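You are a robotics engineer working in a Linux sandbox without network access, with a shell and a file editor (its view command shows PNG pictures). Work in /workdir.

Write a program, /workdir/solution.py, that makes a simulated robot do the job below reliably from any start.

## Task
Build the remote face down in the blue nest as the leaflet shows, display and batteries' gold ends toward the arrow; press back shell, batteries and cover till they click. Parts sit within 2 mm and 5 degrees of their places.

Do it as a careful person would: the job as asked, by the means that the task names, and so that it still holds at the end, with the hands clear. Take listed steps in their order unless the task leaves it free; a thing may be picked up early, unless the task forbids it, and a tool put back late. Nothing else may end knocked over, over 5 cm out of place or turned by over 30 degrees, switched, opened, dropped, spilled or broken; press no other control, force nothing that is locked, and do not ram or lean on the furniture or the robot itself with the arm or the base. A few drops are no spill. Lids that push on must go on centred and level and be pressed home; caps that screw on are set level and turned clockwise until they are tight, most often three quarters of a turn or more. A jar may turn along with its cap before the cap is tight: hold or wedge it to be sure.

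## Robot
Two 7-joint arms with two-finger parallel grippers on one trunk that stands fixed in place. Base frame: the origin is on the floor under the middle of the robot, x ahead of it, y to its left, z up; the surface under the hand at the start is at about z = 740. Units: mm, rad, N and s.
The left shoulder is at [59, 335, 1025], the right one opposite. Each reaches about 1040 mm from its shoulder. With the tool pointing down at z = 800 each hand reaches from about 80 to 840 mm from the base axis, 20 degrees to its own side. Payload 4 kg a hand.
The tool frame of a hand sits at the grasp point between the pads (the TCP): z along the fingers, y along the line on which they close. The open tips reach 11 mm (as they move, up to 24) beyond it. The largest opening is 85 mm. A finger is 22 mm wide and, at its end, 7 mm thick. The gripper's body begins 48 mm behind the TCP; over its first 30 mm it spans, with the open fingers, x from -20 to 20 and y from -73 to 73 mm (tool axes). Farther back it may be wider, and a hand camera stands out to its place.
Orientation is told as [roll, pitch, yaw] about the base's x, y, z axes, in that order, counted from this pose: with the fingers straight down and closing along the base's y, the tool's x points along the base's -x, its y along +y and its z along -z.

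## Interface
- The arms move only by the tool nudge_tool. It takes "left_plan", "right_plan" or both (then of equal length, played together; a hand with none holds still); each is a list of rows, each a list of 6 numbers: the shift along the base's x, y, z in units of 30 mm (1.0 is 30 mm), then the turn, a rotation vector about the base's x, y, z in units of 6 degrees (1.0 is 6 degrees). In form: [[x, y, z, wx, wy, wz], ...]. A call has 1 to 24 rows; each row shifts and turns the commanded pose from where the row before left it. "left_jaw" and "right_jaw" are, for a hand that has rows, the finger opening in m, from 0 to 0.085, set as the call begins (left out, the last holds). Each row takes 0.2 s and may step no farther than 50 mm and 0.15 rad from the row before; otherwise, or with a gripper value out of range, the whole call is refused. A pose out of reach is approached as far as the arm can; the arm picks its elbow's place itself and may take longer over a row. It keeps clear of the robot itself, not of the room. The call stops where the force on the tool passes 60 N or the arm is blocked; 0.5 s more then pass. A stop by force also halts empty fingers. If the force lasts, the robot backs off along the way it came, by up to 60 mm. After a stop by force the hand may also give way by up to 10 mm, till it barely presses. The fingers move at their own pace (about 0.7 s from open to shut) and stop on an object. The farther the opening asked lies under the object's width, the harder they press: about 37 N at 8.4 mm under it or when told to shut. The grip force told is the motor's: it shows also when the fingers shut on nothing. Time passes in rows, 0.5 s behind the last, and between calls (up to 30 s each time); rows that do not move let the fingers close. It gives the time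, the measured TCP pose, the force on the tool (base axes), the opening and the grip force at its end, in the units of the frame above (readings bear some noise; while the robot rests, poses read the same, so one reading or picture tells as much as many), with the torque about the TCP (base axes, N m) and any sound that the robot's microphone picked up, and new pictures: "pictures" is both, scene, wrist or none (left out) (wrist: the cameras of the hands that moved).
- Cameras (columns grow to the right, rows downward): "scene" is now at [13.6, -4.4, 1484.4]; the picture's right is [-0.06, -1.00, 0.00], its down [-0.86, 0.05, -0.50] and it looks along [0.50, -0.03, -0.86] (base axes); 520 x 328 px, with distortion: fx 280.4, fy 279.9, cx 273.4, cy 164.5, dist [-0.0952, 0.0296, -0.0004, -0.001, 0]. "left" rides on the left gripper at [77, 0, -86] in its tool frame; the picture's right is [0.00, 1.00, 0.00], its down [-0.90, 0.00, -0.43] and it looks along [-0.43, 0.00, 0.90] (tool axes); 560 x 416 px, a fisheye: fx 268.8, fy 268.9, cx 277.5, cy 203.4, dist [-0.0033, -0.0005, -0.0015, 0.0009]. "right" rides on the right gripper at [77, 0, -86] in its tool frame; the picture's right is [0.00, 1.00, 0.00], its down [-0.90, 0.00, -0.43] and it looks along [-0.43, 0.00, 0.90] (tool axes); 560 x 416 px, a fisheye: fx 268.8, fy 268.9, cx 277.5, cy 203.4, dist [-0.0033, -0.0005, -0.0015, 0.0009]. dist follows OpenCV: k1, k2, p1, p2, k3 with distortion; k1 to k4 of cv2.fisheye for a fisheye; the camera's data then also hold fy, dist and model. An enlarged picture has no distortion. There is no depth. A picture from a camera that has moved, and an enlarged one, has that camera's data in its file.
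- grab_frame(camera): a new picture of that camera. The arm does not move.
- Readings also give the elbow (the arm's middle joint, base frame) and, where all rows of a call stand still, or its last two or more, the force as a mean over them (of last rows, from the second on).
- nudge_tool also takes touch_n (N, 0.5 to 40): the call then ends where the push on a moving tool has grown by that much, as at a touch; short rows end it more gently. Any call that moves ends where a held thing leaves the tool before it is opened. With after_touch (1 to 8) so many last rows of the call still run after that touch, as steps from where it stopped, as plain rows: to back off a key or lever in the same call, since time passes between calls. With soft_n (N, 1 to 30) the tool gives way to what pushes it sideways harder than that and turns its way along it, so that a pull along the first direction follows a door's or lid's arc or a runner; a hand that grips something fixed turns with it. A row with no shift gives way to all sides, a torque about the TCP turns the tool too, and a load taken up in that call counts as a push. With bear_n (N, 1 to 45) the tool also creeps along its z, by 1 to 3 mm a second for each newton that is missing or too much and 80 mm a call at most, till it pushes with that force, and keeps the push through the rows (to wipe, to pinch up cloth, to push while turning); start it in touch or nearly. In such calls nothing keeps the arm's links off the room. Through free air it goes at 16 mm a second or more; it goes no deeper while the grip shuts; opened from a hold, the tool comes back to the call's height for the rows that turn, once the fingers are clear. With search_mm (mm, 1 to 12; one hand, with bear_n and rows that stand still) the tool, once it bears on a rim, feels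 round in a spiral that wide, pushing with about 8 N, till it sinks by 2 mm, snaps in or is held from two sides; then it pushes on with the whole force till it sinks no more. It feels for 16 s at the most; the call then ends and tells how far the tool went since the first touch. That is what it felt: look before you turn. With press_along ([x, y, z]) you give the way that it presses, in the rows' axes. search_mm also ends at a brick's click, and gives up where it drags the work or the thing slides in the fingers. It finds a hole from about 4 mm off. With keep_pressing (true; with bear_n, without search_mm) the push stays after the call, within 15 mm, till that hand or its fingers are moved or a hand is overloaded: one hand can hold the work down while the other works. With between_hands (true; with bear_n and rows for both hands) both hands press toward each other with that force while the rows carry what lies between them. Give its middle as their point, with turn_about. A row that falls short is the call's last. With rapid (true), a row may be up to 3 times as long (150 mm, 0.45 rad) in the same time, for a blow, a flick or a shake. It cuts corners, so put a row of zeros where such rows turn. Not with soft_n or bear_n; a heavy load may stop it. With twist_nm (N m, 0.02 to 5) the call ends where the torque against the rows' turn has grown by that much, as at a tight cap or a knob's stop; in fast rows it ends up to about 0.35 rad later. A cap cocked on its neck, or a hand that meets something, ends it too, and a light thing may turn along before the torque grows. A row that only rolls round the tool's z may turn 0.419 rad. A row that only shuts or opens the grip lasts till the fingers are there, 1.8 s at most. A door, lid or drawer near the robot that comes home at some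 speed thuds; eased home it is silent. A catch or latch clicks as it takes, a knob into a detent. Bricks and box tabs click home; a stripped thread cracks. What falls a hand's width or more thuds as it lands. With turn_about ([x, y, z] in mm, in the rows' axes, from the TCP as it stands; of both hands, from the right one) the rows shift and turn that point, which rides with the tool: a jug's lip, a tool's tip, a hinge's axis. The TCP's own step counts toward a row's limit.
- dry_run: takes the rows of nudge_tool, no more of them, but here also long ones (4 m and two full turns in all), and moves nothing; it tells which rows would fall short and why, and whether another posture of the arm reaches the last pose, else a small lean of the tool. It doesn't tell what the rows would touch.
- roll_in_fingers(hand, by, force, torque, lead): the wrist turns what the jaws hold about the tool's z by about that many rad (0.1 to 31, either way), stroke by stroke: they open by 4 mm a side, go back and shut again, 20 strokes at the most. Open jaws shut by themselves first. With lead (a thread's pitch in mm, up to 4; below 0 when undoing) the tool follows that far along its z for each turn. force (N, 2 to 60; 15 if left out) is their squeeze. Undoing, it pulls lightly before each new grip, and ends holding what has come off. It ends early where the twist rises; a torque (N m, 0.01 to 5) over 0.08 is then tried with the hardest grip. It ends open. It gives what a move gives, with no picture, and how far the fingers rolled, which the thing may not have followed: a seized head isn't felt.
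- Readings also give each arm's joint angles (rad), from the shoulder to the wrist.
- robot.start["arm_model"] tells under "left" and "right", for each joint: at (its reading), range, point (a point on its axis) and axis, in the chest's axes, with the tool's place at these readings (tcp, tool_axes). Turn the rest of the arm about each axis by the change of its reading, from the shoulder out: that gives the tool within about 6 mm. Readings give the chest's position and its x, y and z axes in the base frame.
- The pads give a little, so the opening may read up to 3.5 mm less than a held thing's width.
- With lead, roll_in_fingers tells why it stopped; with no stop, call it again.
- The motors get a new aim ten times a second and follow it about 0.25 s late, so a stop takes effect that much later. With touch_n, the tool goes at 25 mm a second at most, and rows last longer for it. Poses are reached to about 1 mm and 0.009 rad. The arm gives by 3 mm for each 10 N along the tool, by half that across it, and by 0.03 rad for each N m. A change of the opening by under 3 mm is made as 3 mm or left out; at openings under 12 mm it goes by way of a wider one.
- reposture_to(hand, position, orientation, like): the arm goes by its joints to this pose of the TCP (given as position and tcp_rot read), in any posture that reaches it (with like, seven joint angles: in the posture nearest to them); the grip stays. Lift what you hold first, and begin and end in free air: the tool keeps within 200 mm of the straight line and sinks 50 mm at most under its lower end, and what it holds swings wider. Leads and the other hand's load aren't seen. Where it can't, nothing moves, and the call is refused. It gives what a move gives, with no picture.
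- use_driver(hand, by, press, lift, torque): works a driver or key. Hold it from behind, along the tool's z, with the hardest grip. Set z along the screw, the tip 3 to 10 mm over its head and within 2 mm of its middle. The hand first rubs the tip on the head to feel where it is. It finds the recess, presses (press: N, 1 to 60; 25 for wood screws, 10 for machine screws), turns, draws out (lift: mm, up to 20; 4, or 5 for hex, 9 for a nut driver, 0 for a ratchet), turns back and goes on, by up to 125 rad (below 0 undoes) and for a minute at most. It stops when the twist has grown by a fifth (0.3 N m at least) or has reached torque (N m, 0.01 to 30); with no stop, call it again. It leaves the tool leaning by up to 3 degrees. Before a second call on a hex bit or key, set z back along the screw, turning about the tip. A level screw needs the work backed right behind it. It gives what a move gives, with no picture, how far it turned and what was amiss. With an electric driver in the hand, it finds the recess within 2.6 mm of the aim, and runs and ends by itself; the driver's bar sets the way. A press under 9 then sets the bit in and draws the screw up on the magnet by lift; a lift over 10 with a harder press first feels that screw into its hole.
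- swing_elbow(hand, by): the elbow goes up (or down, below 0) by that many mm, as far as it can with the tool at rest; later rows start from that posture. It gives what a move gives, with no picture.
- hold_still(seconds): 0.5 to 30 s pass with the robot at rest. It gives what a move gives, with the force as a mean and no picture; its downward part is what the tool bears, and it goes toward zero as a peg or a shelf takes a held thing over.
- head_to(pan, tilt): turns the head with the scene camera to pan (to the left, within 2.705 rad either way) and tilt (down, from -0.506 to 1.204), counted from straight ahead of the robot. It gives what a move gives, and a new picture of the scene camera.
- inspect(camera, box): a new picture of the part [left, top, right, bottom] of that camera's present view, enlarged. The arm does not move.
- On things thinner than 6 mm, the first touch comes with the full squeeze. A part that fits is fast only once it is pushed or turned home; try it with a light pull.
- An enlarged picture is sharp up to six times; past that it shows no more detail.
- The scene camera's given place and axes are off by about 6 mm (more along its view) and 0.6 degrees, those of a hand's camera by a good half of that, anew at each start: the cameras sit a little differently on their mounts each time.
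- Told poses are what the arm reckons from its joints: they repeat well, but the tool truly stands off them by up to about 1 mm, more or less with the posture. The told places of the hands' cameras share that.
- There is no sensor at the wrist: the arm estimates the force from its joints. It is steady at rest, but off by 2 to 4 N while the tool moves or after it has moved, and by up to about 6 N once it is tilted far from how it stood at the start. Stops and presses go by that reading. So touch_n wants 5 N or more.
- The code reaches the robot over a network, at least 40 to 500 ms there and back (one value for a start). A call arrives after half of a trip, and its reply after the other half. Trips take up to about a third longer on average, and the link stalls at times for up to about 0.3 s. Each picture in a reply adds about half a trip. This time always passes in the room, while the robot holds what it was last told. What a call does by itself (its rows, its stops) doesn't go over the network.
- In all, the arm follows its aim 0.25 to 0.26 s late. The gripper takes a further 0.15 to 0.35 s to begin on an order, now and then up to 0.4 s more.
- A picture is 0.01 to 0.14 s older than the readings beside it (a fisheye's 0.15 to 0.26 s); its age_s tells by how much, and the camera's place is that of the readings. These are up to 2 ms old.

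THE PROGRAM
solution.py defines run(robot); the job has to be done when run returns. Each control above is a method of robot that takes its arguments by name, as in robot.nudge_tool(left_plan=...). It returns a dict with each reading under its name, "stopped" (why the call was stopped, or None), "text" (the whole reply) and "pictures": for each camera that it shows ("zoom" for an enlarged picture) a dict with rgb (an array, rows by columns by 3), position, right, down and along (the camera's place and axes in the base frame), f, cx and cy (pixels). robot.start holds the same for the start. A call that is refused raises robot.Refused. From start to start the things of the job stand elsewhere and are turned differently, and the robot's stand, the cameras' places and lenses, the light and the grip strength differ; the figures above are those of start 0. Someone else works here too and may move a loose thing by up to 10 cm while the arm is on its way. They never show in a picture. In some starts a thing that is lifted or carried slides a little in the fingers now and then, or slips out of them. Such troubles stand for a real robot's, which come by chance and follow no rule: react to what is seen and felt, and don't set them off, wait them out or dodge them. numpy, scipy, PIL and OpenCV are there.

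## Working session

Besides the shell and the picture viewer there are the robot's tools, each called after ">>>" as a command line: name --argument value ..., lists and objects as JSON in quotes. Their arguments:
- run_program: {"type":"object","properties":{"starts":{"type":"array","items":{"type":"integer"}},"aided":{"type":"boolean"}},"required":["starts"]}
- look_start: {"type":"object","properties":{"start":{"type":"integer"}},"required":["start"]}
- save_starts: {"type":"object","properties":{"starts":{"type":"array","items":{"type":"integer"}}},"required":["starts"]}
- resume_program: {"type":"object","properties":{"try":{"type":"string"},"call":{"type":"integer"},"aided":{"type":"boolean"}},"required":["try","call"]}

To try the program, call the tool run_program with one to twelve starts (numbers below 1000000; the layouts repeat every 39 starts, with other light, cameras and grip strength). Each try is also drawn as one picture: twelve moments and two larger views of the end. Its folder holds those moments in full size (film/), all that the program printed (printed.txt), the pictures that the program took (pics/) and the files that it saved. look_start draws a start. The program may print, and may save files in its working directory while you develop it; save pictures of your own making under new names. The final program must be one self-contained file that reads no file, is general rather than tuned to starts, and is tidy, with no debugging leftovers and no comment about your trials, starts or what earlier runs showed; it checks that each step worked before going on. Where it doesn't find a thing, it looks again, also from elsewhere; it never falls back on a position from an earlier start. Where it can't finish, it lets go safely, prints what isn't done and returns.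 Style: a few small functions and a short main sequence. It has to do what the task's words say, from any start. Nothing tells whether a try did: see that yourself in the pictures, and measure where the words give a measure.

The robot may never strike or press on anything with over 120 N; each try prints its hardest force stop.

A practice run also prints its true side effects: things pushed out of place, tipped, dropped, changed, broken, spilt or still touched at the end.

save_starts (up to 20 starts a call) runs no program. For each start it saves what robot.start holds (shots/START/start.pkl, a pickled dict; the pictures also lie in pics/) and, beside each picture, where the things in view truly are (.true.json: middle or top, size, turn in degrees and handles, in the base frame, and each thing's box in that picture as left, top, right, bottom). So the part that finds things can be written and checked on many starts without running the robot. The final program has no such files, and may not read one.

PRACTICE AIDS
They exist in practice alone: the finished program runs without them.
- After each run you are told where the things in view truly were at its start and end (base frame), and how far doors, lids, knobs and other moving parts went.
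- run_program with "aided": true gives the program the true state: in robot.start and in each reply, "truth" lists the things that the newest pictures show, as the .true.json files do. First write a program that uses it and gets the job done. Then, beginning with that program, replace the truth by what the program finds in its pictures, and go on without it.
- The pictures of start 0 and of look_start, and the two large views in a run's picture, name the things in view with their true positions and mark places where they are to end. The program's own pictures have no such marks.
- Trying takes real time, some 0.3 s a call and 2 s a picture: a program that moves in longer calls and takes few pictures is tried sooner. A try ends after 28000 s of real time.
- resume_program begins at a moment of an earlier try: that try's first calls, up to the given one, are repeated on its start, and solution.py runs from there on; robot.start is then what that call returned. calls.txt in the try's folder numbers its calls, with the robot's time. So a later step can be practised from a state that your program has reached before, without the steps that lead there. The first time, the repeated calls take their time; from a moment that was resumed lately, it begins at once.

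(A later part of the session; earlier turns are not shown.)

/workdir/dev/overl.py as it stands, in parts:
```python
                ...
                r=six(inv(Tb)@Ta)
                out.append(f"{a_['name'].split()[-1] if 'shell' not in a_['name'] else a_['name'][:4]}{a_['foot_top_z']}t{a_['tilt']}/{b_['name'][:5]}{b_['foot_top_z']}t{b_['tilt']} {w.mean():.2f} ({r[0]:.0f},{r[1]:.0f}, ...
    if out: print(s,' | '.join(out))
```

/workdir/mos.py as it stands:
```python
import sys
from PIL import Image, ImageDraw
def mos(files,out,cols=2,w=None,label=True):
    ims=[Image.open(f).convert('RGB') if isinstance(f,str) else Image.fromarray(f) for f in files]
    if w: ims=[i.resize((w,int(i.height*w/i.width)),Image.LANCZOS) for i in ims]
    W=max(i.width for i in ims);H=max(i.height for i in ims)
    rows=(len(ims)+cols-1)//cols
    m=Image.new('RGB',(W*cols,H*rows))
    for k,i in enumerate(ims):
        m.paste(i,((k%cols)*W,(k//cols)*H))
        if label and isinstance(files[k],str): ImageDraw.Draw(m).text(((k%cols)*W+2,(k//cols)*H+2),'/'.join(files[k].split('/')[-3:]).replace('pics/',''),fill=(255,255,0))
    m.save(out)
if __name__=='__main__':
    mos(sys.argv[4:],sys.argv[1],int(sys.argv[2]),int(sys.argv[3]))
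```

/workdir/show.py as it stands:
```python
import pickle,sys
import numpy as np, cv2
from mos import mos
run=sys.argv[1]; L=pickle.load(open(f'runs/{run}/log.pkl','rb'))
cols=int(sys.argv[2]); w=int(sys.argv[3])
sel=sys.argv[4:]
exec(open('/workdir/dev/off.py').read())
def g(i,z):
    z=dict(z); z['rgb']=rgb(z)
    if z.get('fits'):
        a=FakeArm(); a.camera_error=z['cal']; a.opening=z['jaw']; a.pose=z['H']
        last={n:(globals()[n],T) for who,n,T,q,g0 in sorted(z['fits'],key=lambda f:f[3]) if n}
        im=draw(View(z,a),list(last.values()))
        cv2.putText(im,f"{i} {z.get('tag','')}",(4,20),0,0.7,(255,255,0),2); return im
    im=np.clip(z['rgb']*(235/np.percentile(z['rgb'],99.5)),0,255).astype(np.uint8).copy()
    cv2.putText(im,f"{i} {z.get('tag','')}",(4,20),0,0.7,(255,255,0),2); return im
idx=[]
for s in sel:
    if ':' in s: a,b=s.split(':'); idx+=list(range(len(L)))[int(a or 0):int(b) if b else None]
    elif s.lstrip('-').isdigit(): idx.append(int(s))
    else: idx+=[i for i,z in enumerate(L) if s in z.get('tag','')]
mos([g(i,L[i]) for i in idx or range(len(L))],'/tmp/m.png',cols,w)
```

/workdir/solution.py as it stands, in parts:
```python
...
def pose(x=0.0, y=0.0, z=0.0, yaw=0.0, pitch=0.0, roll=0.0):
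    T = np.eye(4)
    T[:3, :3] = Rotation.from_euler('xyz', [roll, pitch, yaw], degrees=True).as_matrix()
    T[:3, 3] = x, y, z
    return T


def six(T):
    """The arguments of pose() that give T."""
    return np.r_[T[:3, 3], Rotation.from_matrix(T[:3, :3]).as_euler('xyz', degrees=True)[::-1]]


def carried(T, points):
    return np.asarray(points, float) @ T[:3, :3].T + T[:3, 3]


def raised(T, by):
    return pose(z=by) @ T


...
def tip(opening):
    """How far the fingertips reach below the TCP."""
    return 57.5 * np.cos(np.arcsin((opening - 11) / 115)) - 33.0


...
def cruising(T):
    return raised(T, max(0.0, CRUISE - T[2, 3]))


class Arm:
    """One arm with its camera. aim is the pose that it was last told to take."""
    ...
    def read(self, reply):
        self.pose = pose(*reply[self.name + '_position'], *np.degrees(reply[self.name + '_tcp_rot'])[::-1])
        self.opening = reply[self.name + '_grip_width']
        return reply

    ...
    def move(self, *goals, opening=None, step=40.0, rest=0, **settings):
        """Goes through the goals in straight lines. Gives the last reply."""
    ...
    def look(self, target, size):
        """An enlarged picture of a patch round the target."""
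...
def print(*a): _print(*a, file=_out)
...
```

>>> run_program --starts '[2,0,11,30]'

```text
start 2: the program ran to its end; ended at 620 s after 307 calls; force stops 0; side effects: none; picture: runs/026_start2/film.png
truly, at the start (base frame, mm): front shell middle [478.0, 120.0, 744.0], turned -163.0 degrees; rubber keypad middle [678.0, 401.0, 743.0], turned -80.0 degrees; display middle [674.0, 221.0, 754.0], turned -84.0 degrees; circuit board middle [662.0, 87.0, 751.0], turned -88.0 degrees; infrared window middle [697.0, -254.0, 749.0], turned -82.0 degrees; back shell middle [469.0, -110.0, 751.0], turned -82.0 degrees; small battery middle [577.0, -206.0, 757.0], turned -90.0 degrees; small battery middle [577.0, -281.0, 757.0], turned -90.0 degrees; battery cover middle [475.0, -338.0, 743.0], turned -136.0 degrees; leaflet middle [865.0, 55.0, 873.0], turned -88.0 degrees
truly, at the end (base frame, mm): front shell middle [625.0, 10.0, 756.0], turned -90.0 degrees; rubber keypad middle [612.0, 10.0, 754.0], turned -90.0 degrees; display middle [671.0, 10.0, 754.0], turned -90.0 degrees; circuit board middle [662.0, 87.0, 751.0], turned -88.0 degrees; infrared window middle [455.0, -1.0, 742.0], turned 90.0 degrees; back shell middle [469.0, -110.0, 751.0], turned -82.0 degrees; small battery middle [577.0, -206.0, 757.0], turned -90.0 degrees; small battery middle [577.0, -281.0, 757.0], turned -90.0 degrees; battery cover middle [475.0, -338.0, 743.0], turned -136.0 degrees
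in place: infrared window, circuit board, back shell, first battery, second battery, battery cover
cpu 49 pictures 77 done ['front shell', 'display', 'keypad']

start 0: the program ran to its end; ended at 947 s after 357 calls; force stops 0; side effects: none; picture: runs/026_start0/film.png
truly, at the start (base frame, mm): front shell middle [703.0, 242.0, 757.0], turned 122.0 degrees; rubber keypad middle [466.0, 88.0, 743.0], turned 180.0 degrees; display middle [725.0, 275.0, 754.0], turned -90.0 degrees; circuit board middle [653.0, 429.0, 750.0], turned -125.0 degrees; infrared window middle [676.0, -205.0, 749.0], turned -86.0 degrees; back shell middle [674.0, -80.0, 753.0], turned -85.0 degrees; small battery middle [627.0, -156.0, 757.0], turned -90.0 degrees; small battery middle [627.0, -231.0, 757.0], turned -90.0 degrees; battery cover middle [702.0, -355.0, 743.0], turned 117.0 degrees
truly, at the end (base frame, mm): front shell middle [455.0, 0.0, 748.0], turned 0.0 degrees; rubber keypad middle [426.0, 86.0, 743.0], turned -168.0 degrees; display middle [472.0, -36.0, 744.0], turned 149.0 degrees; circuit board middle [653.0, 429.0, 750.0], turned -125.0 degrees; infrared window middle [676.0, -205.0, 749.0], turned -86.0 degrees; back shell middle [674.0, -80.0, 753.0], turned -85.0 degrees; small battery middle [627.0, -156.0, 757.0], turned -90.0 degrees; small battery middle [627.0, -231.0, 757.0], turned -90.0 degrees; battery cover middle [702.0, -355.0, 743.0], turned 117.0 degrees
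Not in place: front shell, display, keypad, infrared window, circuit board, back shell, first battery, second battery, battery cover
cpu 46 pictures 88 done []

start 11: the program ran to its end; ended at 873 s after 396 calls; force stops 0; side effects: none; picture: runs/026_start11/film.png
truly, at the start (base frame, mm): front shell middle [422.0, 64.0, 744.0], turned -56.0 degrees; rubber keypad middle [534.0, 259.0, 750.0], turned -180.0 degrees; display middle [675.0, 275.0, 754.0], turned -90.0 degrees; circuit board middle [668.0, 295.0, 759.0], turned 39.0 degrees; infrared window middle [640.0, -240.0, 749.0], turned -87.0 degrees; back shell middle [538.0, -74.0, 753.0], turned 67.0 degrees; small battery middle [577.0, -156.0, 757.0], turned -90.0 degrees; small battery middle [577.0, -231.0, 757.0], turned -90.0 degrees; battery cover middle [642.0, 57.0, 755.0], turned -29.0 degrees
truly, at the end (base frame, mm): front shell middle [625.0, 60.0, 756.0], turned -90.0 degrees; rubber keypad middle [534.0, 259.0, 750.0], turned -180.0 degrees; display middle [430.0, 303.0, 742.0], turned 50.0 degrees; circuit board middle [420.0, 282.0, 747.0], turned 180.0 degrees; infrared window middle [640.0, -240.0, 749.0], turned -87.0 degrees; back shell middle [538.0, -74.0, 753.0], turned 67.0 degrees; small battery middle [577.0, -156.0, 757.0], turned -90.0 degrees; small battery middle [577.0, -231.0, 757.0], turned -90.0 degrees; battery cover middle [421.0, 175.0, 743.0], turned -90.0 degrees
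ot in place: display, keypad, infrared window, circuit board, back shell, first battery, second battery, battery cover
cpu 52 pictures 105 done ['front shell']

start 30: the program ran to its end; ended at 694 s after 327 calls; force stops 0; side effects: none; picture: runs/026_start30/film.png
truly, at the start (base frame, mm): front shell middle [480.0, 250.0, 746.0], turned 148.0 degrees; rubber keypad middle [456.0, 21.0, 743.0], turned 54.0 degrees; display middle [675.0, 275.0, 754.0], turned -90.0 degrees; circuit board middle [615.0, 432.0, 752.0], turned 12.0 degrees; infrared window middle [624.0, -225.0, 749.0], turned -109.0 degrees; back shell middle [625.0, -75.0, 753.0], turned -90.0 degrees; small battery middle [577.0, -156.0, 757.0], turned -90.0 degrees; small battery middle [577.0, -231.0, 757.0], turned -90.0 degrees; battery cover middle [503.0, -163.0, 745.0], turned 24.0 degrees
truly, at the end (base frame, mm): front shell middle [625.0, 60.0, 756.0], turned -90.0 degrees; rubber keypad middle [612.0, 60.0, 754.0], turned -90.0 degrees; display middle [671.0, 59.0, 755.0], turned -90.0 degrees; circuit board middle [615.0, 432.0, 752.0], turned 12.0 degrees; infrared window middle [456.0, 1.0, 742.0], turned 90.0 degrees; back shell middle [625.0, -75.0, 753.0], turned -90.0 degrees; small battery middle [577.0, -156.0, 757.0], turned -90.0 degrees; small battery middle [577.0, -231.0, 757.0], turned -90.0 degrees; battery cover middle [503.0, -163.0, 745.0], turned 24.0 degrees
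in place: infrared window, circuit board, back shell, first battery, second battery, battery cover
cpu 49 pictures 82 done ['front shell', 'display', 'keypad']
```

```bash
cd /workdir && awk '/locate infrared/{f=1} f' runs/026_start2/dbg.txt | grep -v "fit check" | cut -c1-260 | head -40; echo ======; awk '/locate infrared/{f=1} f' runs/026_start30/dbg.txt | grep -v "fit check" | cut -c1-260 | head -22
```

```text
locate infrared window 
      => infrared window WINDOW [  70.7 -264.7   -8.2    7.5    0.9   -1.5] 
pick infrared window ('right', array([  0.8,   0. ,  29.5, 180. ,  12. ,   0. ]), 18, np.float64(0.2))
      fit pick WINDOW [41] q1.00 [  70.7 -264.8   -8.2    7.6    0.9   -1.5] d [ 0.1 -0.1 -0.   0.1  0.   0. ]
      mv r t260 [  72.  -263.9   19.8 -172.2   11.2    1.5] miss [ 0.1 -0.  -0.8] F [-0.8, 0.3, 1.4] w 24.5 0.1   
      mv r t262 [  72.1 -263.9   20.2 -172.2   11.3    1.5] miss  F [-0.9, 0.3, 1.4] w 18.0 19.1   
insert  
      fit measure_grip WINDOW [42] q0.50 [73.4  0.  28.3  0.1  0.1 -0. ] d [ 0.2 -0.  -0.  -0.1  0.  -0. ]
      fit measure_grip WINDOW [42] q0.58 [73.2  0.  27.1  0.1  0.3 -0. ] d [-0.  -0.  -1.3 -0.   0.2  0. ]
      fit drift NEST [42] q0.43 [ 0.1 -0.1  0.1 -0.  -0.  -0. ] d [ 0.1 -0.1  0.1 -0.  -0.  -0. ]
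      fit measure_grip WINDOW [43] q0.83 [72.1 -1.  12.9 -0.1  0.1 -0.1] d [ 0.  -0.  -0.  -0.1  0.  -0. ]
      fit measure_grip WINDOW [43] q1.00 [69.5 -1.1  7.9  0.8  1.1 -0.1] d [-2.6 -0.  -5.   0.7  1.   0. ]
      fit drift NEST [43] q0.39 [-0.1  0.2  0.1 -0.1 -0.  -0. ] d [-0.1  0.2  0.1 -0.1 -0.  -0. ]
      mv r t271 [ 75.3   0.1  32.9 179.   13.1   0. ] miss [-0.1  0.3  0.3] F [-1.8, 0.7, 2.1] w 18.0 18.7   
      mv r t273 [ 75.1  -0.2  32.7 179.   13.    0.1] miss  F [-1.3, 0.1, 1.5] w 23.1 0.2   
locate infrared window 
      fit drift NEST [44, 45] q0.96 [ 0.1 -0.1 -0.3 -0.2 -0.1 -0. ] d [ 0.1 -0.1 -0.3 -0.2 -0.1 -0. ]
      fit drift NEST [44, 45] q0.96 [ 0.1 -0.1 -0.3 -0.2 -0.1 -0. ] d [ 0.1 -0.1 -0.3 -0.2 -0.1 -0. ]
      fit follow_shell RIM [44, 45] q0.94 [ 0.3 -0.2  0.1 -0.2 -0.  -0. ] d [-0.2  0.   0.4  0.1  0.  -0. ]
      => infrared window FALLEN_WINDOW [ 70.5  -0.5   4.4 179.9   0.6  -0.6] off [ 1.9  0.4  2.4 -0.   0.6 -0.6]
set_aside infrared window 
  pick infrared window ('left', array([ -0. ,  -0. ,  25.4, 180. ,   0. ,   0. ]), 18, np.float64(15.8))
      fit pick FALLEN_WINDOW [46] q0.98 [ 70.7  -0.4   4.4 179.8   0.6  -0.6] d [-0.1 -0.1 -0.  -0.1 -0.   0. ]
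      mv l t295 [70.2 -0.5 28.8 -0.3 -0.5  0.5] miss [-0.2  0.2 -0.3] F [-0.3, -0.5, 1.0] w 24.5 0.1   
      mv l t297 [70.3 -0.6 29.1 -0.3 -0.5  0.5] miss  F [-0.3, -0.4, 1.3] w 18.0 18.9   
      mv l t310 [-169.2   -9.6   13.3  179.8    0.    -0.2] miss [0.4 0.2 3.6] F [-0.8, 0.6, 1.2] w 18.0 18.9 stopped in row 13 (left hand): the force on the tool changed by as much as was asked; the   
      mv l t311 [-169.3   -9.6   13.3  179.8    0.    -0.2] miss  F [-0.9, 0.4, 0.7] w 23.1 0.0   
locate infrared window 
      => infrared window FALLEN_WINDOW [-170.7   -9.7  -11.4   -1.8   -1.1   -1.8] 
set_aside infrared window 
  pick infrared window ('left', array([-0. , -0. , 24.6,  0. ,  0. ,  0. ]), 18, np.float64(0.0))
      fit pick FALLEN_WINDOW [49] q0.96 [-170.3   -9.3  -11.4   -1.5   -1.1   -1.8] d [ 0.4  0.4 -0.   0.3  0.  -0. ]
      mv l t331 [-170.6   -8.9   12.4   -1.8   -1.    -1.7] miss [ 0.1 -0.3 -0.1] F [-2.0, -0.6, 1.2] w 24.0 0.0   
      mv l t333 [-170.5   -8.6   12.7   -1.2   -1.    -2.1] miss  F [-1.7, -1.5, -0.1] w 18.0 19.4   
      mv l t339 [-169.    -9.8   12.8    0.1    0.    -0.2] miss [ 0.5 -0.1  3.7] F [-1.0, -0.8, 1.7] w 18.0 20.2 stopped in row 13 (left hand): the force on the tool changed by as much as was asked; the   
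      mv l t341 [-169.    -9.8   12.8    0.1    0.    -0.2] miss  F [-0.9, -1.0, 1.2] w 23.1 0.0   
locate infrared window 
      => infrared window FALLEN_WINDOW [-168.2  -10.1  -12.4    0.8   -0.4    0.3] 
set_aside infrared window 
  pick infrared window ('right', array([-0.8,  0. , 26. , -0. , 12. ,  0. ]), 18, np.float64(1.8))
======
locate infrared window 
      => infrared window WINDOW [  -0.7 -285.4   -7.5  -18.6   -0.8    0.1] 
pick infrared window ('right', array([-0.8,  0. , 29.5,  0. , 12. ,  0. ]), 18, np.float64(0.2))
      fit pick WINDOW [44] q1.00 [  -0.3 -285.6   -7.5  -18.7   -0.8    0.1] d [ 0.4 -0.1  0.  -0.1 -0.   0. ]
      mv r t288 [  -1.3 -284.9   20.7  -18.6   11.2   -0.1] miss [ 0.2  0.3 -0.6] F [1.1, 2.0, -0.5] w 23.9 0.0   
      mv r t290 [  -1.5 -285.3   21.3  -18.5   11.3    0.4] miss  F [0.9, 2.0, -0.5] w 17.9 17.9   
insert  
      fit measure_grip WINDOW [45] q0.99 [ 72.5   0.   27.2 180.   -0.1  -0.1] d [ 0.2 -0.  -0.  -0.1 -0.   0. ]
      fit measure_grip WINDOW [45] q0.99 [ 71.6   0.   25.3 179.7  -0.5  -0.1] d [ 1.2 -0.  -1.9 -0.4 -0.4 -0. ]
      fit drift NEST [45] q0.48 [-0.5  0.2  0.1 -0.  -0.  -0. ] d [-0.5  0.2  0.1 -0.  -0.  -0. ]
      fit measure_grip WINDOW [46] q1.00 [ 73.    1.1  13.5 180.   -0.1  -0.1] d [-0.6 -0.  -0.   0.  -0.  -0. ]
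      fit measure_grip WINDOW [46] q1.00 [ 71.6   1.1  10.5 180.   -0.7  -0.1] d [ 0.9  0.  -3.1 -0.  -0.6  0. ]
      fit drift NEST [46] q0.44 [ 0.   0.2 -0.   0.  -0.  -0. ] d [ 0.   0.2 -0.   0.  -0.  -0. ]
      mv r t305 [  73.7    1.1   30.6 -179.6   12.5    0.5] miss [0.5 0.4 2.7] F [-1.0, 1.2, 4.3] w 17.9 18.0   
      mv r t308 [  73.5    1.    30.6 -179.6   12.4    0.5] miss  F [-0.2, 1.6, 1.0] w 23.1 0.0   
locate infrared window 
      fit drift NEST [47, 48] q0.98 [-0.1  0.1 -0.1 -0.2 -0.1  0. ] d [-0.1  0.1 -0.1 -0.2 -0.1  0. ]
      fit drift NEST [47, 48] q0.98 [-0.1  0.1 -0.1 -0.2 -0.1  0. ] d [-0.1  0.1 -0.1 -0.2 -0.1  0. ]
      fit follow_shell RIM [47, 48] q0.97 [ 0.1  0.4 -0.3 -0.1 -0.1  0. ] d [-0.2 -0.  -0.1  0.1 -0.  -0. ]
      => infrared window WINDOW [ 74.1  -0.5  -0.9 179.7  -0.2   0.6] off [-1.5  0.8 -2.9 -0.4 -0.2  0.6]
pick infrared window ('left', array([-0.8,  0. , 31.2,  0. , 12. , -0. ]), 18, np.float64(4.2))
      fit pick WINDOW [49] q0.87 [ 74.3   0.3  -1.  179.8  -0.2   0.6] d [-0.2 -0.8 -0.   0.2 -0.   0. ]
```

```bash
cd /workdir && for s in 0 11; do awk '/^nest/{f=1} f' runs/026_start$s/dbg.txt | grep -vE "fit (check|drift|follow)" | cut -c1-200 | head -$((s==0?50:44)) | tail -n +11; echo =====; done
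```

```text
locate front shell 
      => front shell FRONT [  26.9  182.7    0.1 -148.     0.3    0.5] 
locate display 
      => display DISPLAY [ 48.7 215.2   0.1  -0.2   0.1  -1.3] 
untangle front shell 
  set_aside front shell 
    pick front shell ('left', array([ 0. ,  0. , 21.3,  0. ,  0. , -0. ]), 50.6, np.float64(-0.2))
      fit pick FRONT [22] q0.87 [  26.5  182.3    0.1 -148.     0.3    0.5] d [ 0.5  0.1  0.   0.  -0.  -0. ]
      mv l t160 [  26.6  182.5   19.9 -148.     0.5    0.3] miss [ 0.3  0.1 -0.8] F [1.0, -0.3, 1.2] w 56.2 0.0   
      mv l t162 [  26.7  182.7   20.7 -148.     0.3    0.7] miss  F [2.1, 1.7, 0.0] w 50.3 18.0   
      mv l t174 [-219.8  -61.5   11.7   90.    -0.1    0.1] miss [-0.1 -0.3  6.1] F [0.9, 1.7, 1.9] w 50.3 18.1 stopped in row 13 (left hand): the force on the tool changed by as much as was asked; th
      mv l t176 [-219.8  -61.5   11.7   90.    -0.1    0.1] miss  F [1.0, 1.7, 1.5] w 55.9 0.0   
locate front shell 
      => front shell FRONT [-220.1  -61.    -9.    89.8   -2.6    0.1] 
locate display 
      => display DISPLAY [-203.6  -96.9  -10.5 -121.9    2.1   -2.6] 
untangle front shell 
  pick front shell ('left', array([ 57.3,   0. ,  22.8, 180. , -22. ,   0. ]), 50.6, np.float64(2.9))
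      fit pick FRONT [29] q0.83 [-220.2  -62.1   -9.    89.9   -2.5    0.1] d [-1.   0.1  0.1  0.1  0.1 -0. ]
      mv l t208 [-219.9   -6.5   16.   -90.2  -19.5   -0.2] miss [ 0.2 -0.6  0.3] F [0.2, -0.3, 1.0] w 57.4 0.4   
      mv l t210 [-218.9   -5.8   16.9  -90.2  -19.6    0.3] miss  F [2.0, 1.3, 2.8] w 50.3 18.8   
      mv r t226 [-184.7 -100.9   19.6   89.5  -27.6    0.1] miss [-0.3 -0.1  5.6] F [0.1, -1.1, 0.2] w 0.0 27.1 stopped in row 6 (right hand): the force on the tool changed by as much as was asked; th
      mv r t229 [-183.6 -100.5   18.6   89.8  -27.9   -0.1] miss  F [-3.1, -2.4, 15.0] w 0.0 26.5   
      mv l t233 [-260.3   -5.7   19.9  -90.6  -19.5    0.7] miss [ 7.7 -1.1  2.4] F [1.1, 0.1, 0.2] w 46.6 0.4 stopped in row 15 (left hand): the held thing left the tool; the commanded pose is now th
      mv r t236 [-184.2 -231.    59.2   89.7  -27.7    0.1] miss [-0.2 -0.2 -9.8] F [0.7, -1.3, -3.3] w 0.0 29.8   
      mv l t238 [-259.4   -5.2   19.6  -90.5  -19.5    0.6] miss  F [1.7, 0.0, 0.3] w 55.5 0.0   
locate front shell 
      => front shell FRONT [-232.1  -66.7   -8.6  102.4   -2.5   -1.1] 
locate display 
      => display DISPLAY [-207.9  -97.7  -10.4 -108.7    1.9   -2.9] 
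untangle front shell 
  pick front shell ('left', array([ 57.3,   0. ,  22.8, 180. , -22. ,   0. ]), 50.6, np.float64(2.8))
      fit pick FRONT [34] q0.81 [-232.2  -67.4   -8.7  102.5   -2.5   -1. ] d [-0.6  0.2 -0.   0.1  0.   0. ]
      mv l t280 [-244.1  -12.8   15.6  -77.5  -19.8    1.1] miss [ 0.7 -0.3 -0.2] F [0.3, 0.6, 0.5] w 56.2 0.1   
      mv l t282 [-244.6  -13.    16.5  -77.6  -19.9    1.3] miss  F [3.7, 1.1, 3.1] w 50.3 18.0   
      mv r t297 [-188.9  -97.1   19.8  103.1  -27.6   -1.3] miss [-0.1  0.1  5.8] F [0.6, 0.4, 2.8] w 0.0 29.9 stopped in row 6 (right hand): the force on the tool changed by as much as was asked; the
      mv r t300 [-188.2  -96.7   18.9  103.3  -27.8   -1.5] miss  F [-1.6, -1.3, 14.6] w 0.0 27.3   
      mv l t303 [-281.8  -21.4   17.3  -77.7  -19.8    1.4] miss [9.7 1.3 1.1] F [2.8, 1.0, -0.1] w 46.6 0.3 stopped in row 13 (left hand): the held thing left the tool; the commanded pose is now the 
      mv r t306 [-188.9 -228.    58.2  102.7  -27.4   -0.9] miss [ -0.5  -0.8 -10.8] F [-0.4, 0.3, -2.2] w 0.0 29.4   
      mv l t308 [-281.7  -21.3   17.2  -77.5  -19.8    1.3] miss  F [2.4, 1.8, -0.9] w 55.5 0.2   
=====
locate front shell 
      => front shell FRONT [-204.3    3.8  -12.2   34.     0.4   -0.4] 
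locate battery cover 
      => battery cover COVER [16.8 -2.9  0.2 60.8  0.4  0.4] 
set_aside battery cover 
  pick battery cover ('left', array([-0. ,  0. , 21.6, -0. ,  0. ,  0. ]), 50.1, np.float64(-0.1))
      fit pick COVER [22] q1.00 [16.5 -3.   0.3 60.7  0.4  0.4] d [-0.2  0.2  0.1 -0.1 -0.  -0. ]
      mv l t143 [16.7 -3.  21.4 60.6  0.6  0.4] miss [-0.  -0.1  0.2] F [0.6, 0.6, 2.7] w 56.4 0.1   
      mv l t145 [16.7 -3.  21.6 60.6  0.6  0.4] miss  F [0.4, 0.7, 2.6] w 50.5 19.0   
      mv l t154 [-205.6  114.1    9.8    0.1    0.1    0.1] miss [-0.  -0.4  3.5] F [0.9, 0.1, 2.7] w 50.5 19.0 stopped in row 13 (left hand): the force on the tool changed by as much as was asked; th
      mv l t156 [-205.6  114.1    9.9    0.1    0.1    0.1] miss  F [0.8, 0.1, 2.3] w 55.5 0.0   
locate front shell 
      => front shell FRONT [-204.3    3.7  -12.2   34.1    0.1    0.5] 
pick front shell ('left', array([-0. ,  0. , 21.6,  0. ,  0. ,  0. ]), 50.6, np.float64(1.0))
      fit pick FRONT [25] q1.00 [-203.7    3.4  -12.3   34.     0.1    0.5] d [ 0.3 -0.6 -0.  -0.  -0.  -0. ]
      mv l t175 [-203.     3.5    8.2   33.8    0.1    0.4] miss [ 0.6  0.2 -0.4] F [1.6, 0.6, 3.7] w 56.4 0.2   
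      mv l t177 [-202.8    3.5    9.6   34.2    0.1    0.4] miss  F [-0.3, 2.2, 3.5] w 50.5 19.3   
insert  
      mv l t179 [-204.     3.1   20.8   34.     0.2    0.5] miss [-0.9 -0.4 -0.2] F [-1.5, -0.3, 0.0] w 46.8 0.0 stopped in row 3 (left hand): the held thing left the tool; the commanded pose is now t
Trying again: the left arm did not get through: stopped in row 3 (left hand): the held thing left the tool; the commanded pose is now the measured one
locate front shell 
      => front shell FRONT [-204.     2.2  -12.3   33.6   -0.2    0.2] 
pick front shell ('left', array([ 0. ,  0. , 21.5, -0. ,  0. ,  0. ]), 50.6, np.float64(0.4))
      fit pick FRONT [28] q1.00 [-203.5    2.6  -12.4   33.7   -0.1    0.2] d [ 0.6  0.  -0.   0.   0.1 -0. ]
      mv l t193 [-202.8    2.4    8.6   33.6   -0.2    0.3] miss [ 0.7 -0.1  0.2] F [-0.4, 0.0, 2.5] w 56.7 0.1   
      mv l t195 [-203.6    2.5    9.4   33.6   -0.1    0.1] miss  F [-0.5, -0.4, 4.8] w 50.5 19.2   
insert  
      fit measure_grip FRONT [29] q0.95 [-0.9 -0.6 25.3 -0.6 -0.  -0.2] d [-0.8 -0.4 -0.  -0.7  0.  -0.1]
      fit measure_grip FRONT [29] q0.95 [-0.9 -0.6 25.3 -0.6 -0.  -0.3] d [-0.8 -0.4 -0.1 -0.7  0.  -0.1]
      fit measure_grip FRONT [30] q0.95 [ 0.1 -0.7 11.2 -0.1 -0.  -0.2] d [-0.2 -0.  -0.1  0.   0.1 -0.1]
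      fit measure_grip FRONT [30] q0.95 [ 0.2 -0.7 11.1 -0.1 -0.  -0.3] d [-0.2 -0.  -0.1  0.   0.1 -0.2]
      mv l t205 [ 1.  -0.2 21.5  0.5  0.   0.3] miss [ 0.  -0.1  2.6] F [1.0, -0.4, 4.7] w 50.5 19.5 stopped in row 6 (left hand): the force on the tool changed by as much as was asked; the c  
      mv l t206 [ 1.  -0.2 21.4  0.5  0.   0.3] miss  F [0.9, -0.7, 4.1] w 55.5 0.0   
locate front shell 
=====
```

```bash
cd /workdir && grep -c "left the tool" runs/02[456]*/dbg.txt; awk '/^untangle/{f=1} f' runs/026_start11/dbg.txt | grep -vE "fit (check|drift|follow)" | cut -c1-170 | head -36; python resid.py WINDOW check '02[456]*'
```

```text
runs/024_start30/dbg.txt:2
runs/025_start2/dbg.txt:0
runs/025_start26/dbg.txt:2
runs/025_start30/dbg.txt:0
runs/026_start0/dbg.txt:6
runs/026_start11/dbg.txt:2
runs/026_start2/dbg.txt:0
runs/026_start30/dbg.txt:2
untangle circuit board 
  set_aside circuit board 
    pick circuit board ('left', array([ 4.6,  0. , 29. ,  0. ,  0. , -0. ]), 8, np.float64(-0.2))
      fit pick BOARD [37] q0.88 [ 41.7 235.7   0.5 129.    0.4   0.8] d [ 0.4  0.4 -0.   0.1  0.  -0. ]
      mv l t231 [ 39.3 239.3  28.8 129.3   0.3   0.9] miss [ 0.2 -0.4  0.1] F [-0.5, 1.1, 4.3] w 14.3 0.2   
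      mv l t234 [ 39.4 239.3  29.  129.3   0.3   0.9] miss  F [-0.1, 1.1, 3.3] w 8.1 34.1   
      mv l t245 [-204.2  -64.8   17.   -89.6    0.     0.1] miss [ 0.7 -0.3  3.5] F [-0.5, -1.2, 2.9] w 8.1 33.6 stopped in row 13 (left hand): the force on the tool chan
      mv l t247 [-205.1  -64.8   16.7  -89.6    0.     0.1] miss  F [0.4, -1.2, 2.2] w 12.4 0.1   
locate display 
      => display DISPLAY [-197.7  -40.4  -11.6  142.    -0.5    0.4] 
locate circuit board 
      => circuit board BOARD [-205.3  -60.5  -11.6  -89.2   -0.    -0.5] 
untangle circuit board 
  pick circuit board ('right', array([  8.2,  -0. ,  30.3, 180. , -22. ,   0. ]), 8, np.float64(1.7))
      fit pick BOARD [44] q0.88 [-203.8  -59.9  -11.6  -89.1   -0.    -0.5] d [-0.6  1.5  0.   0.  -0.   0. ]
      mv r t284 [-203.4  -67.7   18.8   90.4  -22.     0.4] miss [0.1 0.4 0.8] F [0.5, 0.0, 4.8] w 13.6 0.0   
      mv r t286 [-202.7  -68.3   18.6   90.4  -21.9    0.3] miss  F [1.1, -1.1, 4.8] w 8.1 33.2   
      mv l t302 [-201.8  -12.5   19.   -88.7  -25.1   -0.5] miss [0.6 0.1 5.6] F [0.5, -0.6, 3.8] w 0.0 23.7 stopped in row 5 (left hand): the force on the tool changed b
      mv l t304 [-201.5  -12.8   18.3  -88.9  -25.3   -0.3] miss  F [-1.1, 0.9, 13.8] w 0.0 24.0   
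      mv r t308 [-253.3  -67.4   20.2   90.4  -22.1   -0.1] miss [2.8 2.3 0.6] F [7.2, 4.7, 0.3] w 8.1 33.6   
      mv l t311 [-203.5  117.3   60.6  -89.   -24.8   -0.6] miss [-0.6 -0.1 -7.8] F [0.8, -0.2, 1.0] w 0.0 24.5   
      mv r t313 [-256.5  -69.3   20.    90.5  -22.     0.4] miss  F [0.2, -0.1, 2.3] w 13.3 0.0   
locate display 
      => display DISPLAY [-234.3  -49.7  -12.   100.1    0.3   -0.3] 
locate circuit board 
      => circuit board BOARD [-253.8  -59.9  -12.2 -131.1    0.     0.2] 
untangle circuit board 
  pick circuit board ('right', array([  7.9,  -1.2,  30.2, 160. , -22. ,   0. ]), 8, np.float64(1.7))
      fit pick BOARD [49] q0.78 [-253.1  -58.8  -12.2 -131.     0.1    0.2] d [-1.3 -0.2  0.1  0.1  0.   0. ]
      mv r t352 [-259.1  -63.9   17.5   29.1  -22.    -0.1] miss [0.3 0.  0.2] F [0.4, -0.7, 2.2] w 13.6 0.0   
      mv r t355 [-259.3  -64.1   17.3   29.2  -22.4   -0.4] miss  F [0.3, -0.4, 2.0] w 7.8 33.2   
      mv l t368 [-218.7  -25.8   18.4 -131.   -24.6    0.4] miss [ 0.9 -0.2  5.4] F [-0.5, 0.4, 3.2] w 0.0 24.1 stopped in row 6 (left hand): the force on the tool change
      mv l t371 [-218.1  -26.    17.6 -131.3  -24.7    0.7] miss  F [-0.8, 0.8, 16.2] w 0.0 24.2   
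      mv r t375 [-291.   -32.9   17.9   28.5  -23.    -0.8] miss [ 7.5 -1.5  0.3] F [11.4, -1.7, 2.0] w 7.8 33.7   
      mv l t378 [-221.6  104.9   61.3 -131.3  -25.3    0.2] miss [-1.4  0.5 -6.7] F [-0.7, -1.8, 1.6] w 0.0 24.0   
      mv r t379 [-298.6  -31.1   17.9   29.1  -22.5   -0.4] miss  F [1.0, -0.5, 4.1] w 12.4 0.0   
0.95>0.91 0.98>0.98 0.96>0.98 0.62>0.64 0.51>0.52 0.51>0.50 0.51>0.56 0.51>0.55 0.53>0.54 0.88>0.86 0.88>0.76 0.62>0.45 0.72>0.53 0.88>0.64 0.64>0.54 0.60>0.64 0.59>0.58 0.64>0.64 0.77>0.56 0.83>0.54 0.75>0.66 0.64>0.52 0.88>0.87 0.60>0.56
0.0, 11.0, 3, 1, 0, 2.0            w0.80  0.04±0.05 -0.03±0.10 -0.01±0.15  0.02±0.02
0.0, 11.0, 3, 0, 1, 9.0            w0.70 -0.00±0.03 -0.02±0.03 -0.21±0.19           
0.0, 11.0, 3, -1, 0, -2.0          w0.73 -0.09±0.11  0.02±0.13 -0.00±0.34 -0.09±0.88
0.0, 11.0, 3, 0, -1, -9.0          w0.73 -0.01±0.02 -0.03±0.04 -0.03±0.09           
```

```bash
cd /workdir && grep -nE " (29[5-9]|30[0-9])\.[0-9] s" runs/026_start11/calls.txt; cat > dev/exp_pull.py <<'E'
def run(robot):
    L, R = Arm.__new__(Arm), Arm.__new__(Arm)
    for a, n in ((L, 'left'), (R, 'right')):
        a.robot, a.name, a.side = robot, n, 1 if n == 'left' else -1
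        a.shoulder = np.array([60.0, 330.0 * a.side, 1025.0]); a.read(robot.start); a.aim = a.pose
    def say(tag, r):
        t = {x['name']: x for x in robot.grab_frame(camera='scene')['truth'] + robot.grab_frame(camera='left')['truth']}
        print(tag, 'L', r['left_wrist_force'], 'R', r['right_wrist_force'], R.pose[:3, 3].round(1), [(t[n]['centre'], t[n]['yaw'], t[n]['tilt']) for n in ('display', 'circuit board') if n in t], (r['stopped'] or '')[:30])
    L.move(raised(L.aim, 5), rest=2)
    L.move(pose(2, -12) @ L.aim, rest=2)
    say('touch', L.move(raised(L.aim, -10), step=2, touch_n=6))
    say('bear', L.move(rest=8, bear_n=25, press_along=[0, 0, -1], keep_pressing=True))
    for i in range(9):
        say('pull', R.move(pose(y=-10) @ R.aim, step=2.5, touch_n=39))
E
cat src/[1-3]_*.py dev/exp_pull.py > solution.py
```

```text
139:139 297.4 s nudge_tool
140:140 300.2 s nudge_tool
141:141 301.8 s nudge_tool
142:142 304.0 s nudge_tool
143:143 308.2 s nudge_tool
```

>>> resume_program --try "026_start11" --call 141 --aided true

```text
start 11: the program ran to its end; ended at 324 s after 35 calls; force stops 0; side effects: rm board is still touched; picture: runs/027_start11/film.png
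truly, at the start (base frame, mm): front shell middle [422.0, 64.0, 744.0], turned -56.0 degrees; rubber keypad middle [534.0, 259.0, 750.0], turned -180.0 degrees; display middle [675.0, 275.0, 754.0], turned -90.0 degrees; circuit board middle [668.0, 295.0, 759.0], turned 39.0 degrees; infrared window middle [640.0, -240.0, 749.0], turned -87.0 degrees; back shell middle [538.0, -74.0, 753.0], turned 67.0 degrees; small battery middle [577.0, -156.0, 757.0], turned -90.0 degrees; small battery middle [577.0, -231.0, 757.0], turned -90.0 degrees; battery cover middle [642.0, 57.0, 755.0], turned -29.0 degrees
truly, at the end (base frame, mm): front shell middle [625.0, 60.0, 756.0], turned -90.0 degrees; rubber keypad middle [534.0, 259.0, 750.0], turned -180.0 degrees; display middle [428.0, -12.0, 743.0], turned 52.0 degrees; circuit board middle [420.0, -34.0, 749.0], turned -179.0 degrees; infrared window middle [640.0, -240.0, 749.0], turned -87.0 degrees; back shell middle [538.0, -74.0, 753.0], turned 67.0 degrees; small battery middle [577.0, -156.0, 757.0], turned -90.0 degrees; battery cover middle [421.0, 175.0, 743.0], turned -90.0 degrees
touch L [-1.5, 0.4, 4.3] R [0.3, -0.8, 2.9] [421.6  -7.6 770.7] [([428.0, 21.0, 742.0], 53.0, 0), ([421.0, 1.0, 747.0], -179.0, 0)] stopped in row 5 (left hand): 
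bear L [-4.9, 4.8, 24.6] R [2.1, -2.2, 2.4] [421.6  -7.6 770.7] [([429.0, 20.0, 742.0], 52.0, 0), ([421.0, 0.0, 747.0], -179.0, 0)] 
pull L [-4.6, 0.2, 23.9] R [3.0, 7.7, 2.4] [421.2 -11.7 770.7] [([428.0, 17.0, 742.0], 51.0, 1), ([421.0, -4.0, 747.0], -180.0, 1)] 
pull L [-4.9, -5.8, 24.2] R [2.3, 15.1, 1.8] [420.3 -17.4 770.7] [([428.0, 11.0, 742.0], 51.0, 1), ([420.0, -9.0, 747.0], 180.0, 1)] 
pull L [-4.4, -6.8, 23.6] R [0.9, 16.7, 1.6] [419.4 -26.1 771. ] [([427.0, 3.0, 742.0], 50.0, 1), ([419.0, -18.0, 747.0], 179.0, 1)] 
pull L [0.2, -4.1, 23.6] R [2.7, 15.0, 1.8] [420.2 -37.5 772.3] [([427.0, -7.0, 743.0], 52.0, 3), ([420.0, -28.0, 748.0], -179.0, 2)] 
pull L [-0.3, -9.3, 25.5] R [3.5, 18.5, 1.5] [419.4 -45.5 772.4] [([426.0, -15.0, 743.0], 52.0, 3), ([419.0, -36.0, 749.0], -179.0, 2)] 
pull L [-0.7, -14.9, 24.4] R [3.1, 20.5, -0.9] [419.3 -54.3 772.6] [([426.0, -21.0, 743.0], 53.0, 3), ([419.0, -42.0, 749.0], -178.0, 2)] 
pull L [-1.9, -3.6, 25.8] R [1.5, -0.9, 4.9] [420.1 -77.1 772. ] [([428.0, -13.0, 743.0], 52.0, 3), ([420.0, -34.0, 749.0], -179.0, 2)] stopped in row 4 (right hand):
pull L [-2.0, -3.4, 25.4] R [1.2, -1.6, 1.8] [420.4 -82.4 772.4] [([428.0, -13.0, 743.0], 52.0, 3), ([420.0, -34.0, 749.0], -179.0, 2)] stopped in row 3 (right hand):
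pull L [-2.1, -3.5, 26.0] R [-0.7, 2.5, 2.8] [420.4 -90.9 773. ] [([428.0, -12.0, 743.0], 52.0, 3), ([420.0, -34.0, 749.0], -179.0, 2)]
```

```bash
cd /workdir
grep -nE " (24[4-9]|25[0-2])\.[0-9] s" runs/026_start11/calls.txt;  grep -nE " (14[0-9]|15[0-9])\.[0-9] s" runs/026_start0/calls.txt; cat > dev/aid.py <<'E'
np.set_printoptions(suppress=True, linewidth=220, precision=1)
import pickle
PICS = []
def arms(robot):
    out = []
    for n in ('left', 'right'):
        a = Arm.__new__(Arm); a.robot, a.name, a.side = robot, n, 1 if n == 'left' else -1
        a.shoulder = np.array([60.0, 330.0 * a.side, 1025.0]); a.read(robot.hold_still(seconds=0.5)); a.aim = a.pose; a.camera_error = np.eye(4)
        a.lens = robot.grab_frame(camera=n)['pictures'][n]; out.append(a)
    return out
def truths(robot, cams=('scene', 'left')):
    return {x['name']: x for c in cams for x in robot.grab_frame(camera=c)['truth']}
def tp(t): return pose(*t['centre'][:2], t['foot_top_z'][0], t['yaw'] + 90)
def say(robot, tag, a, r, host):
    t = truths(robot)
    rel = six(inv(tp(t[host])) @ tp(t['display']))[[0, 1, 3]].round() if host in t and 'display' in t else None
    print(tag, 'F', r[a.name + '_wrist_force'], 'w', a.opening, a.pose[:3, 3], 'rel', rel, [(t[n]['foot_top_z'], t[n]['tilt']) for n in ('display', host) if n in t], (r['stopped'] or '')[30:60])
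    return t
def shot(a, p, size, tag):
    PICS.append(dict(rgb=a.look(np.array(p, float), size).rgb, tag=tag)); pickle.dump(PICS, open('log.pkl', 'wb'))
def take(a, H, w, sq=8):
    a.move(cruising(a.aim), cruising(H), raised(H, 15), opening=w + 7, rest=2)
    a.move(raised(H, -0.5), step=3, touch_n=7); a.move(opening=w - sq, rest=5)
def put(a, H, w):
    a.move(raised(a.aim, 10), step=4); a.move(cruising(a.aim), cruising(H), raised(H, 18), rest=2)
    a.move(raised(H, -3), step=2, touch_n=6); a.move(opening=w + 6, rest=4); a.move(raised(a.aim, 50), step=10)
E
cat > dev/exp_pull.py <<'E'
def run(robot):
    L, R = arms(robot); host = 'circuit board'
    t = truths(robot); P = tp(t[host]); rel = inv(P) @ tp(t['display'])
    G = pose(4.56, 0, 5 + tip(8), 180)
    take(L, P @ G, 8)
    put(L, pose(467.5, 60, 745, 180) @ G, 8)
    t = say(robot, 'placed', L, L.move(rest=2), host)
    D = np.array(t['display']['centre']); H = pose(D[0], D[1], D[2] + 2.5 + tip(0))
    L.move(raised(H, 30), opening=0, rest=3); shot(L, D, 120, 'before')
    say(robot, 'touch', L, L.move(raised(H, 8), raised(H, -6), step=2, touch_n=6), host)
    for n in (15, 30, 45):
        say(robot, f'bear {n}', L, L.move(rest=10, bear_n=n, keep_pressing=True), host)
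    say(robot, 'ram', L, L.move(raised(L.aim, -14), step=1), host)
    L.move(raised(H, 40), rest=3); shot(L, D, 120, 'after'); say(robot, 'end', L, L.move(rest=2), host)
E
cat src/[1-3]_*.py dev/aid.py dev/exp_pull.py > solution.py
```

```text
116:116 244.8 s nudge_tool
117:117 246.6 s nudge_tool
118:118 247.8 s nudge_tool
48:48 140.8 s nudge_tool
49:49 142.2 s nudge_tool
50:50 142.5 s inspect
51:51 144.9 s nudge_tool
52:52 145.2 s inspect
53:53 147.7 s nudge_tool
54:54 148.0 s inspect
55:55 150.4 s nudge_tool
56:56 150.7 s inspect
57:57 155.5 s nudge_tool
58:58 155.8 s inspect
59:59 157.6 s nudge_tool
```

>>> resume_program --try "026_start11" --call 118 --aided true

```text
start 11: the program crashed; ended at 264 s after 12 calls; force stops 0; side effects: none; picture: runs/028_start11/film.png
truly, at the start (base frame, mm): front shell middle [422.0, 64.0, 744.0], turned -56.0 degrees; rubber keypad middle [534.0, 259.0, 750.0], turned -180.0 degrees; display middle [675.0, 275.0, 754.0], turned -90.0 degrees; circuit board middle [668.0, 295.0, 759.0], turned 39.0 degrees; infrared window middle [640.0, -240.0, 749.0], turned -87.0 degrees; back shell middle [538.0, -74.0, 753.0], turned 67.0 degrees; small battery middle [577.0, -156.0, 757.0], turned -90.0 degrees; small battery middle [577.0, -231.0, 757.0], turned -90.0 degrees; battery cover middle [642.0, 57.0, 755.0], turned -29.0 degrees
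truly, at the end (base frame, mm): front shell middle [625.0, 60.0, 756.0], turned -90.0 degrees; rubber keypad middle [534.0, 259.0, 750.0], turned -180.0 degrees; display middle [427.0, 4.0, 742.0], turned 49.0 degrees; circuit board middle [418.0, -16.0, 747.0], turned 178.0 degrees; infrared window middle [640.0, -240.0, 749.0], turned -87.0 degrees; back shell middle [538.0, -74.0, 753.0], turned 67.0 degrees; small battery middle [577.0, -156.0, 757.0], turned -90.0 degrees; small battery middle [577.0, -231.0, 757.0], turned -90.0 degrees; battery cover middle [421.0, 175.0, 743.0], turned -90.0 degrees
Traceback (most recent call last):
  File "solution.py", line 624, in run
    put(L, pose(467.5, 60, 745, 180) @ G, 8)
    ~~~^^^^^^^^^^^^^^^^^^^^^^^^^^^^^^^^^^^^^
  File "solution.py", line 617, in put
    a.move(raised(a.aim, 10), step=4); a.move(cruising(a.aim), cruising(H), raised(H, 18), rest=2)
                                       ~~~~~~^^^^^^^^^^^^^^^^^^^^^^^^^^^^^^^^^^^^^^^^^^^^^^^^^^^^^
  File "solution.py", line 581, in move
    raise Setback(f'the {self.name} arm did not get through: {reply["stopped"]}')
<run_path>.Setback: the left arm did not get through: stopped in row 5 (left hand): the held thing left the tool; the commanded pose is now the measured one
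```

```bash
cd /workdir && cat >> dev/aid.py <<'E'
def bring(robot, a, host, G, w, goal):
    for i in range(3):
        try:
            take(a, tp(truths(robot)[host]) @ G, w); print('grip', a.opening)
            return put(a, goal @ G, w)
        except Setback as e:
            print(e); a.move(raised(a.aim, 40), opening=w + 7)
E
python - <<'E'
p='/workdir/dev/exp_pull.py'; s=open(p).read()
s=s.replace('''    take(L, P @ G, 8)
    put(L, pose(467.5, 60, 745, 180) @ G, 8)
''','''    bring(robot, L, host, G, 8, pose(467.5, 60, 745, 180))
''')
open(p,'w').write(s)
E
cat src/[1-3]_*.py dev/aid.py dev/exp_pull.py > solution.py
```

```text
(no output)
```

>>> resume_program --try "026_start11" --call 118 --aided true

```text
start 11: the program crashed; ended at 293 s after 35 calls; force stops 1, the hardest at 63 N; side effects: rm display is still touched; picture: runs/029_start11/film.png
truly, at the start (base frame, mm): front shell middle [422.0, 64.0, 744.0], turned -56.0 degrees; rubber keypad middle [534.0, 259.0, 750.0], turned -180.0 degrees; display middle [675.0, 275.0, 754.0], turned -90.0 degrees; circuit board middle [668.0, 295.0, 759.0], turned 39.0 degrees; infrared window middle [640.0, -240.0, 749.0], turned -87.0 degrees; back shell middle [538.0, -74.0, 753.0], turned 67.0 degrees; small battery middle [577.0, -156.0, 757.0], turned -90.0 degrees; small battery middle [577.0, -231.0, 757.0], turned -90.0 degrees; battery cover middle [642.0, 57.0, 755.0], turned -29.0 degrees
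truly, at the end (base frame, mm): front shell middle [625.0, 60.0, 756.0], turned -90.0 degrees; rubber keypad middle [534.0, 259.0, 750.0], turned -180.0 degrees; display middle [489.0, 51.0, 748.0], turned -38.0 degrees; circuit board middle [468.0, 58.0, 751.0], turned 91.0 degrees; infrared window middle [640.0, -240.0, 749.0], turned -87.0 degrees; back shell middle [538.0, -74.0, 753.0], turned 67.0 degrees; small battery middle [577.0, -156.0, 757.0], turned -90.0 degrees; small battery middle [577.0, -231.0, 757.0], turned -90.0 degrees; battery cover middle [421.0, 175.0, 743.0], turned -90.0 degrees; leaflet middle [891.0, 57.0, 873.0], turned -99.0 degrees
grip 8.1
placed F [1.4, 0.2, 0.8] w 13.6 [462.8  59.9 821.6] rel [ -20.    7. -129.] [([744.0, 753.0], 4), ([740.0, 763.0], 5)] 
touch F [0.1, 1.8, 4.2] w 0.0 [488.4  52.2 775.2] rel [ -20.    7. -129.] [([744.0, 752.0], 4), ([740.0, 763.0], 4)]  the force on the tool changed
bear 15 F [-1.9, 3.1, 15.5] w 0.0 [488.3  52.  774.7] rel [ -20.    7. -129.] [([744.0, 752.0], 4), ([740.0, 763.0], 4)] 
bear 30 F [-6.7, 6.1, 30.3] w 0.0 [488.3  51.7 774.6] rel [ -20.    7. -129.] [([744.0, 752.0], 4), ([740.0, 763.0], 4)] 
bear 45 F [-10.3, 7.9, 43.9] w 0.0 [489.2  50.7 774.2] rel [ -20.    8. -129.] [([744.0, 752.0], 4), ([740.0, 763.0], 5)] 
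Traceback (most recent call last):
  File "solution.py", line 637, in run
    say(robot, 'ram', L, L.move(raised(L.aim, -14), step=1), host)
                         ~~~~~~^^^^^^^^^^^^^^^^^^^^^^^^^^^^
  File "solution.py", line 581, in move
    raise Setback(f'the {self.name} arm did not get through: {reply["stopped"]}')
<run_path>.Setback: the left arm did not get through: stopped in row 10 (left hand): the force on the tool passed its limit at 63 N (the readings are from after the stop); the commanded pose is now the measured one
```

```bash
cd /workdir && cat > dev/exp_pull.py <<'E'
def run(robot):
    L, R = arms(robot); host = 'circuit board'
    t = truths(robot); P = tp(t[host]); rel = inv(P) @ tp(t['display'])
    G = pose(4.56, 0, 5 + tip(8), 180)
    bring(robot, L, host, G, 8, pose(467.5, 60, 745, 180))
    P = tp(truths(robot)[host]); G = pose(4.56, 0, 10 + tip(8), -90)
    take(L, P @ G, 8)
    L.move(raised(L.aim, 100), step=10)
    R.move(pose(480, -200, 960, 90)); R.move(pose(490, -30, 870, 90, -10), opening=85)
    for lean in (25, 30, 35, 45, 60, 80):
        H = pose(470, 60, 900, 0, 0, -lean) @ pose(yaw=90)
        L.move(H, rest=3, step=20)
        shot(R, carried(H @ inv(G) @ rel, [0, 0, 0]), 70, f'lean {lean}')
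E
cat src/[1-3]_*.py dev/aid.py dev/exp_pull.py > solution.py
```

```text
(no output)
```

>>> resume_program --try "026_start11" --call 118 --aided true

```text
start 11: the program crashed; ended at 297 s after 27 calls; force stops 0; side effects: rm board is still touched; picture: runs/030_start11/film.png
truly, at the start (base frame, mm): front shell middle [422.0, 64.0, 744.0], turned -56.0 degrees; rubber keypad middle [534.0, 259.0, 750.0], turned -180.0 degrees; display middle [675.0, 275.0, 754.0], turned -90.0 degrees; circuit board middle [668.0, 295.0, 759.0], turned 39.0 degrees; infrared window middle [640.0, -240.0, 749.0], turned -87.0 degrees; back shell middle [538.0, -74.0, 753.0], turned 67.0 degrees; small battery middle [577.0, -156.0, 757.0], turned -90.0 degrees; small battery middle [577.0, -231.0, 757.0], turned -90.0 degrees; battery cover middle [642.0, 57.0, 755.0], turned -29.0 degrees
truly, at the end (base frame, mm): front shell middle [625.0, 60.0, 756.0], turned -90.0 degrees; rubber keypad middle [534.0, 259.0, 750.0], turned -180.0 degrees; display middle [482.0, 46.0, 836.0], turned -37.0 degrees; circuit board middle [462.0, 54.0, 839.0], turned 92.0 degrees; infrared window middle [640.0, -240.0, 749.0], turned -87.0 degrees; back shell middle [538.0, -74.0, 753.0], turned 67.0 degrees; small battery middle [577.0, -156.0, 757.0], turned -90.0 degrees; small battery middle [577.0, -231.0, 757.0], turned -90.0 degrees; battery cover middle [421.0, 175.0, 743.0], turned -90.0 degrees; leaflet middle [891.0, 57.0, 873.0], turned -99.0 degrees
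grip 8.1
Traceback (most recent call last):
  File "solution.py", line 637, in run
    L.move(H, rest=3, step=20)
    ~~~~~~^^^^^^^^^^^^^^^^^^^^
  File "solution.py", line 581, in move
    raise Setback(f'the {self.name} arm did not get through: {reply["stopped"]}')
<run_path>.Setback: the left arm did not get through: stopped in row 7 (left hand): the arm was blocked (hand on the other arm); the commanded pose is now the measured one
```

```bash
cd /workdir && python show.py 030_start11 3 500
```

```text
Traceback (most recent call last):
  File "/workdir/show.py", line 4, in <module>
    run=sys.argv[1]; L=pickle.load(open(f'runs/{run}/log.pkl','rb'))
                                   ~~~~^^^^^^^^^^^^^^^^^^^^^^^^^^^^
FileNotFoundError: [Errno 2] No such file or directory: 'runs/030_start11/log.pkl'
```

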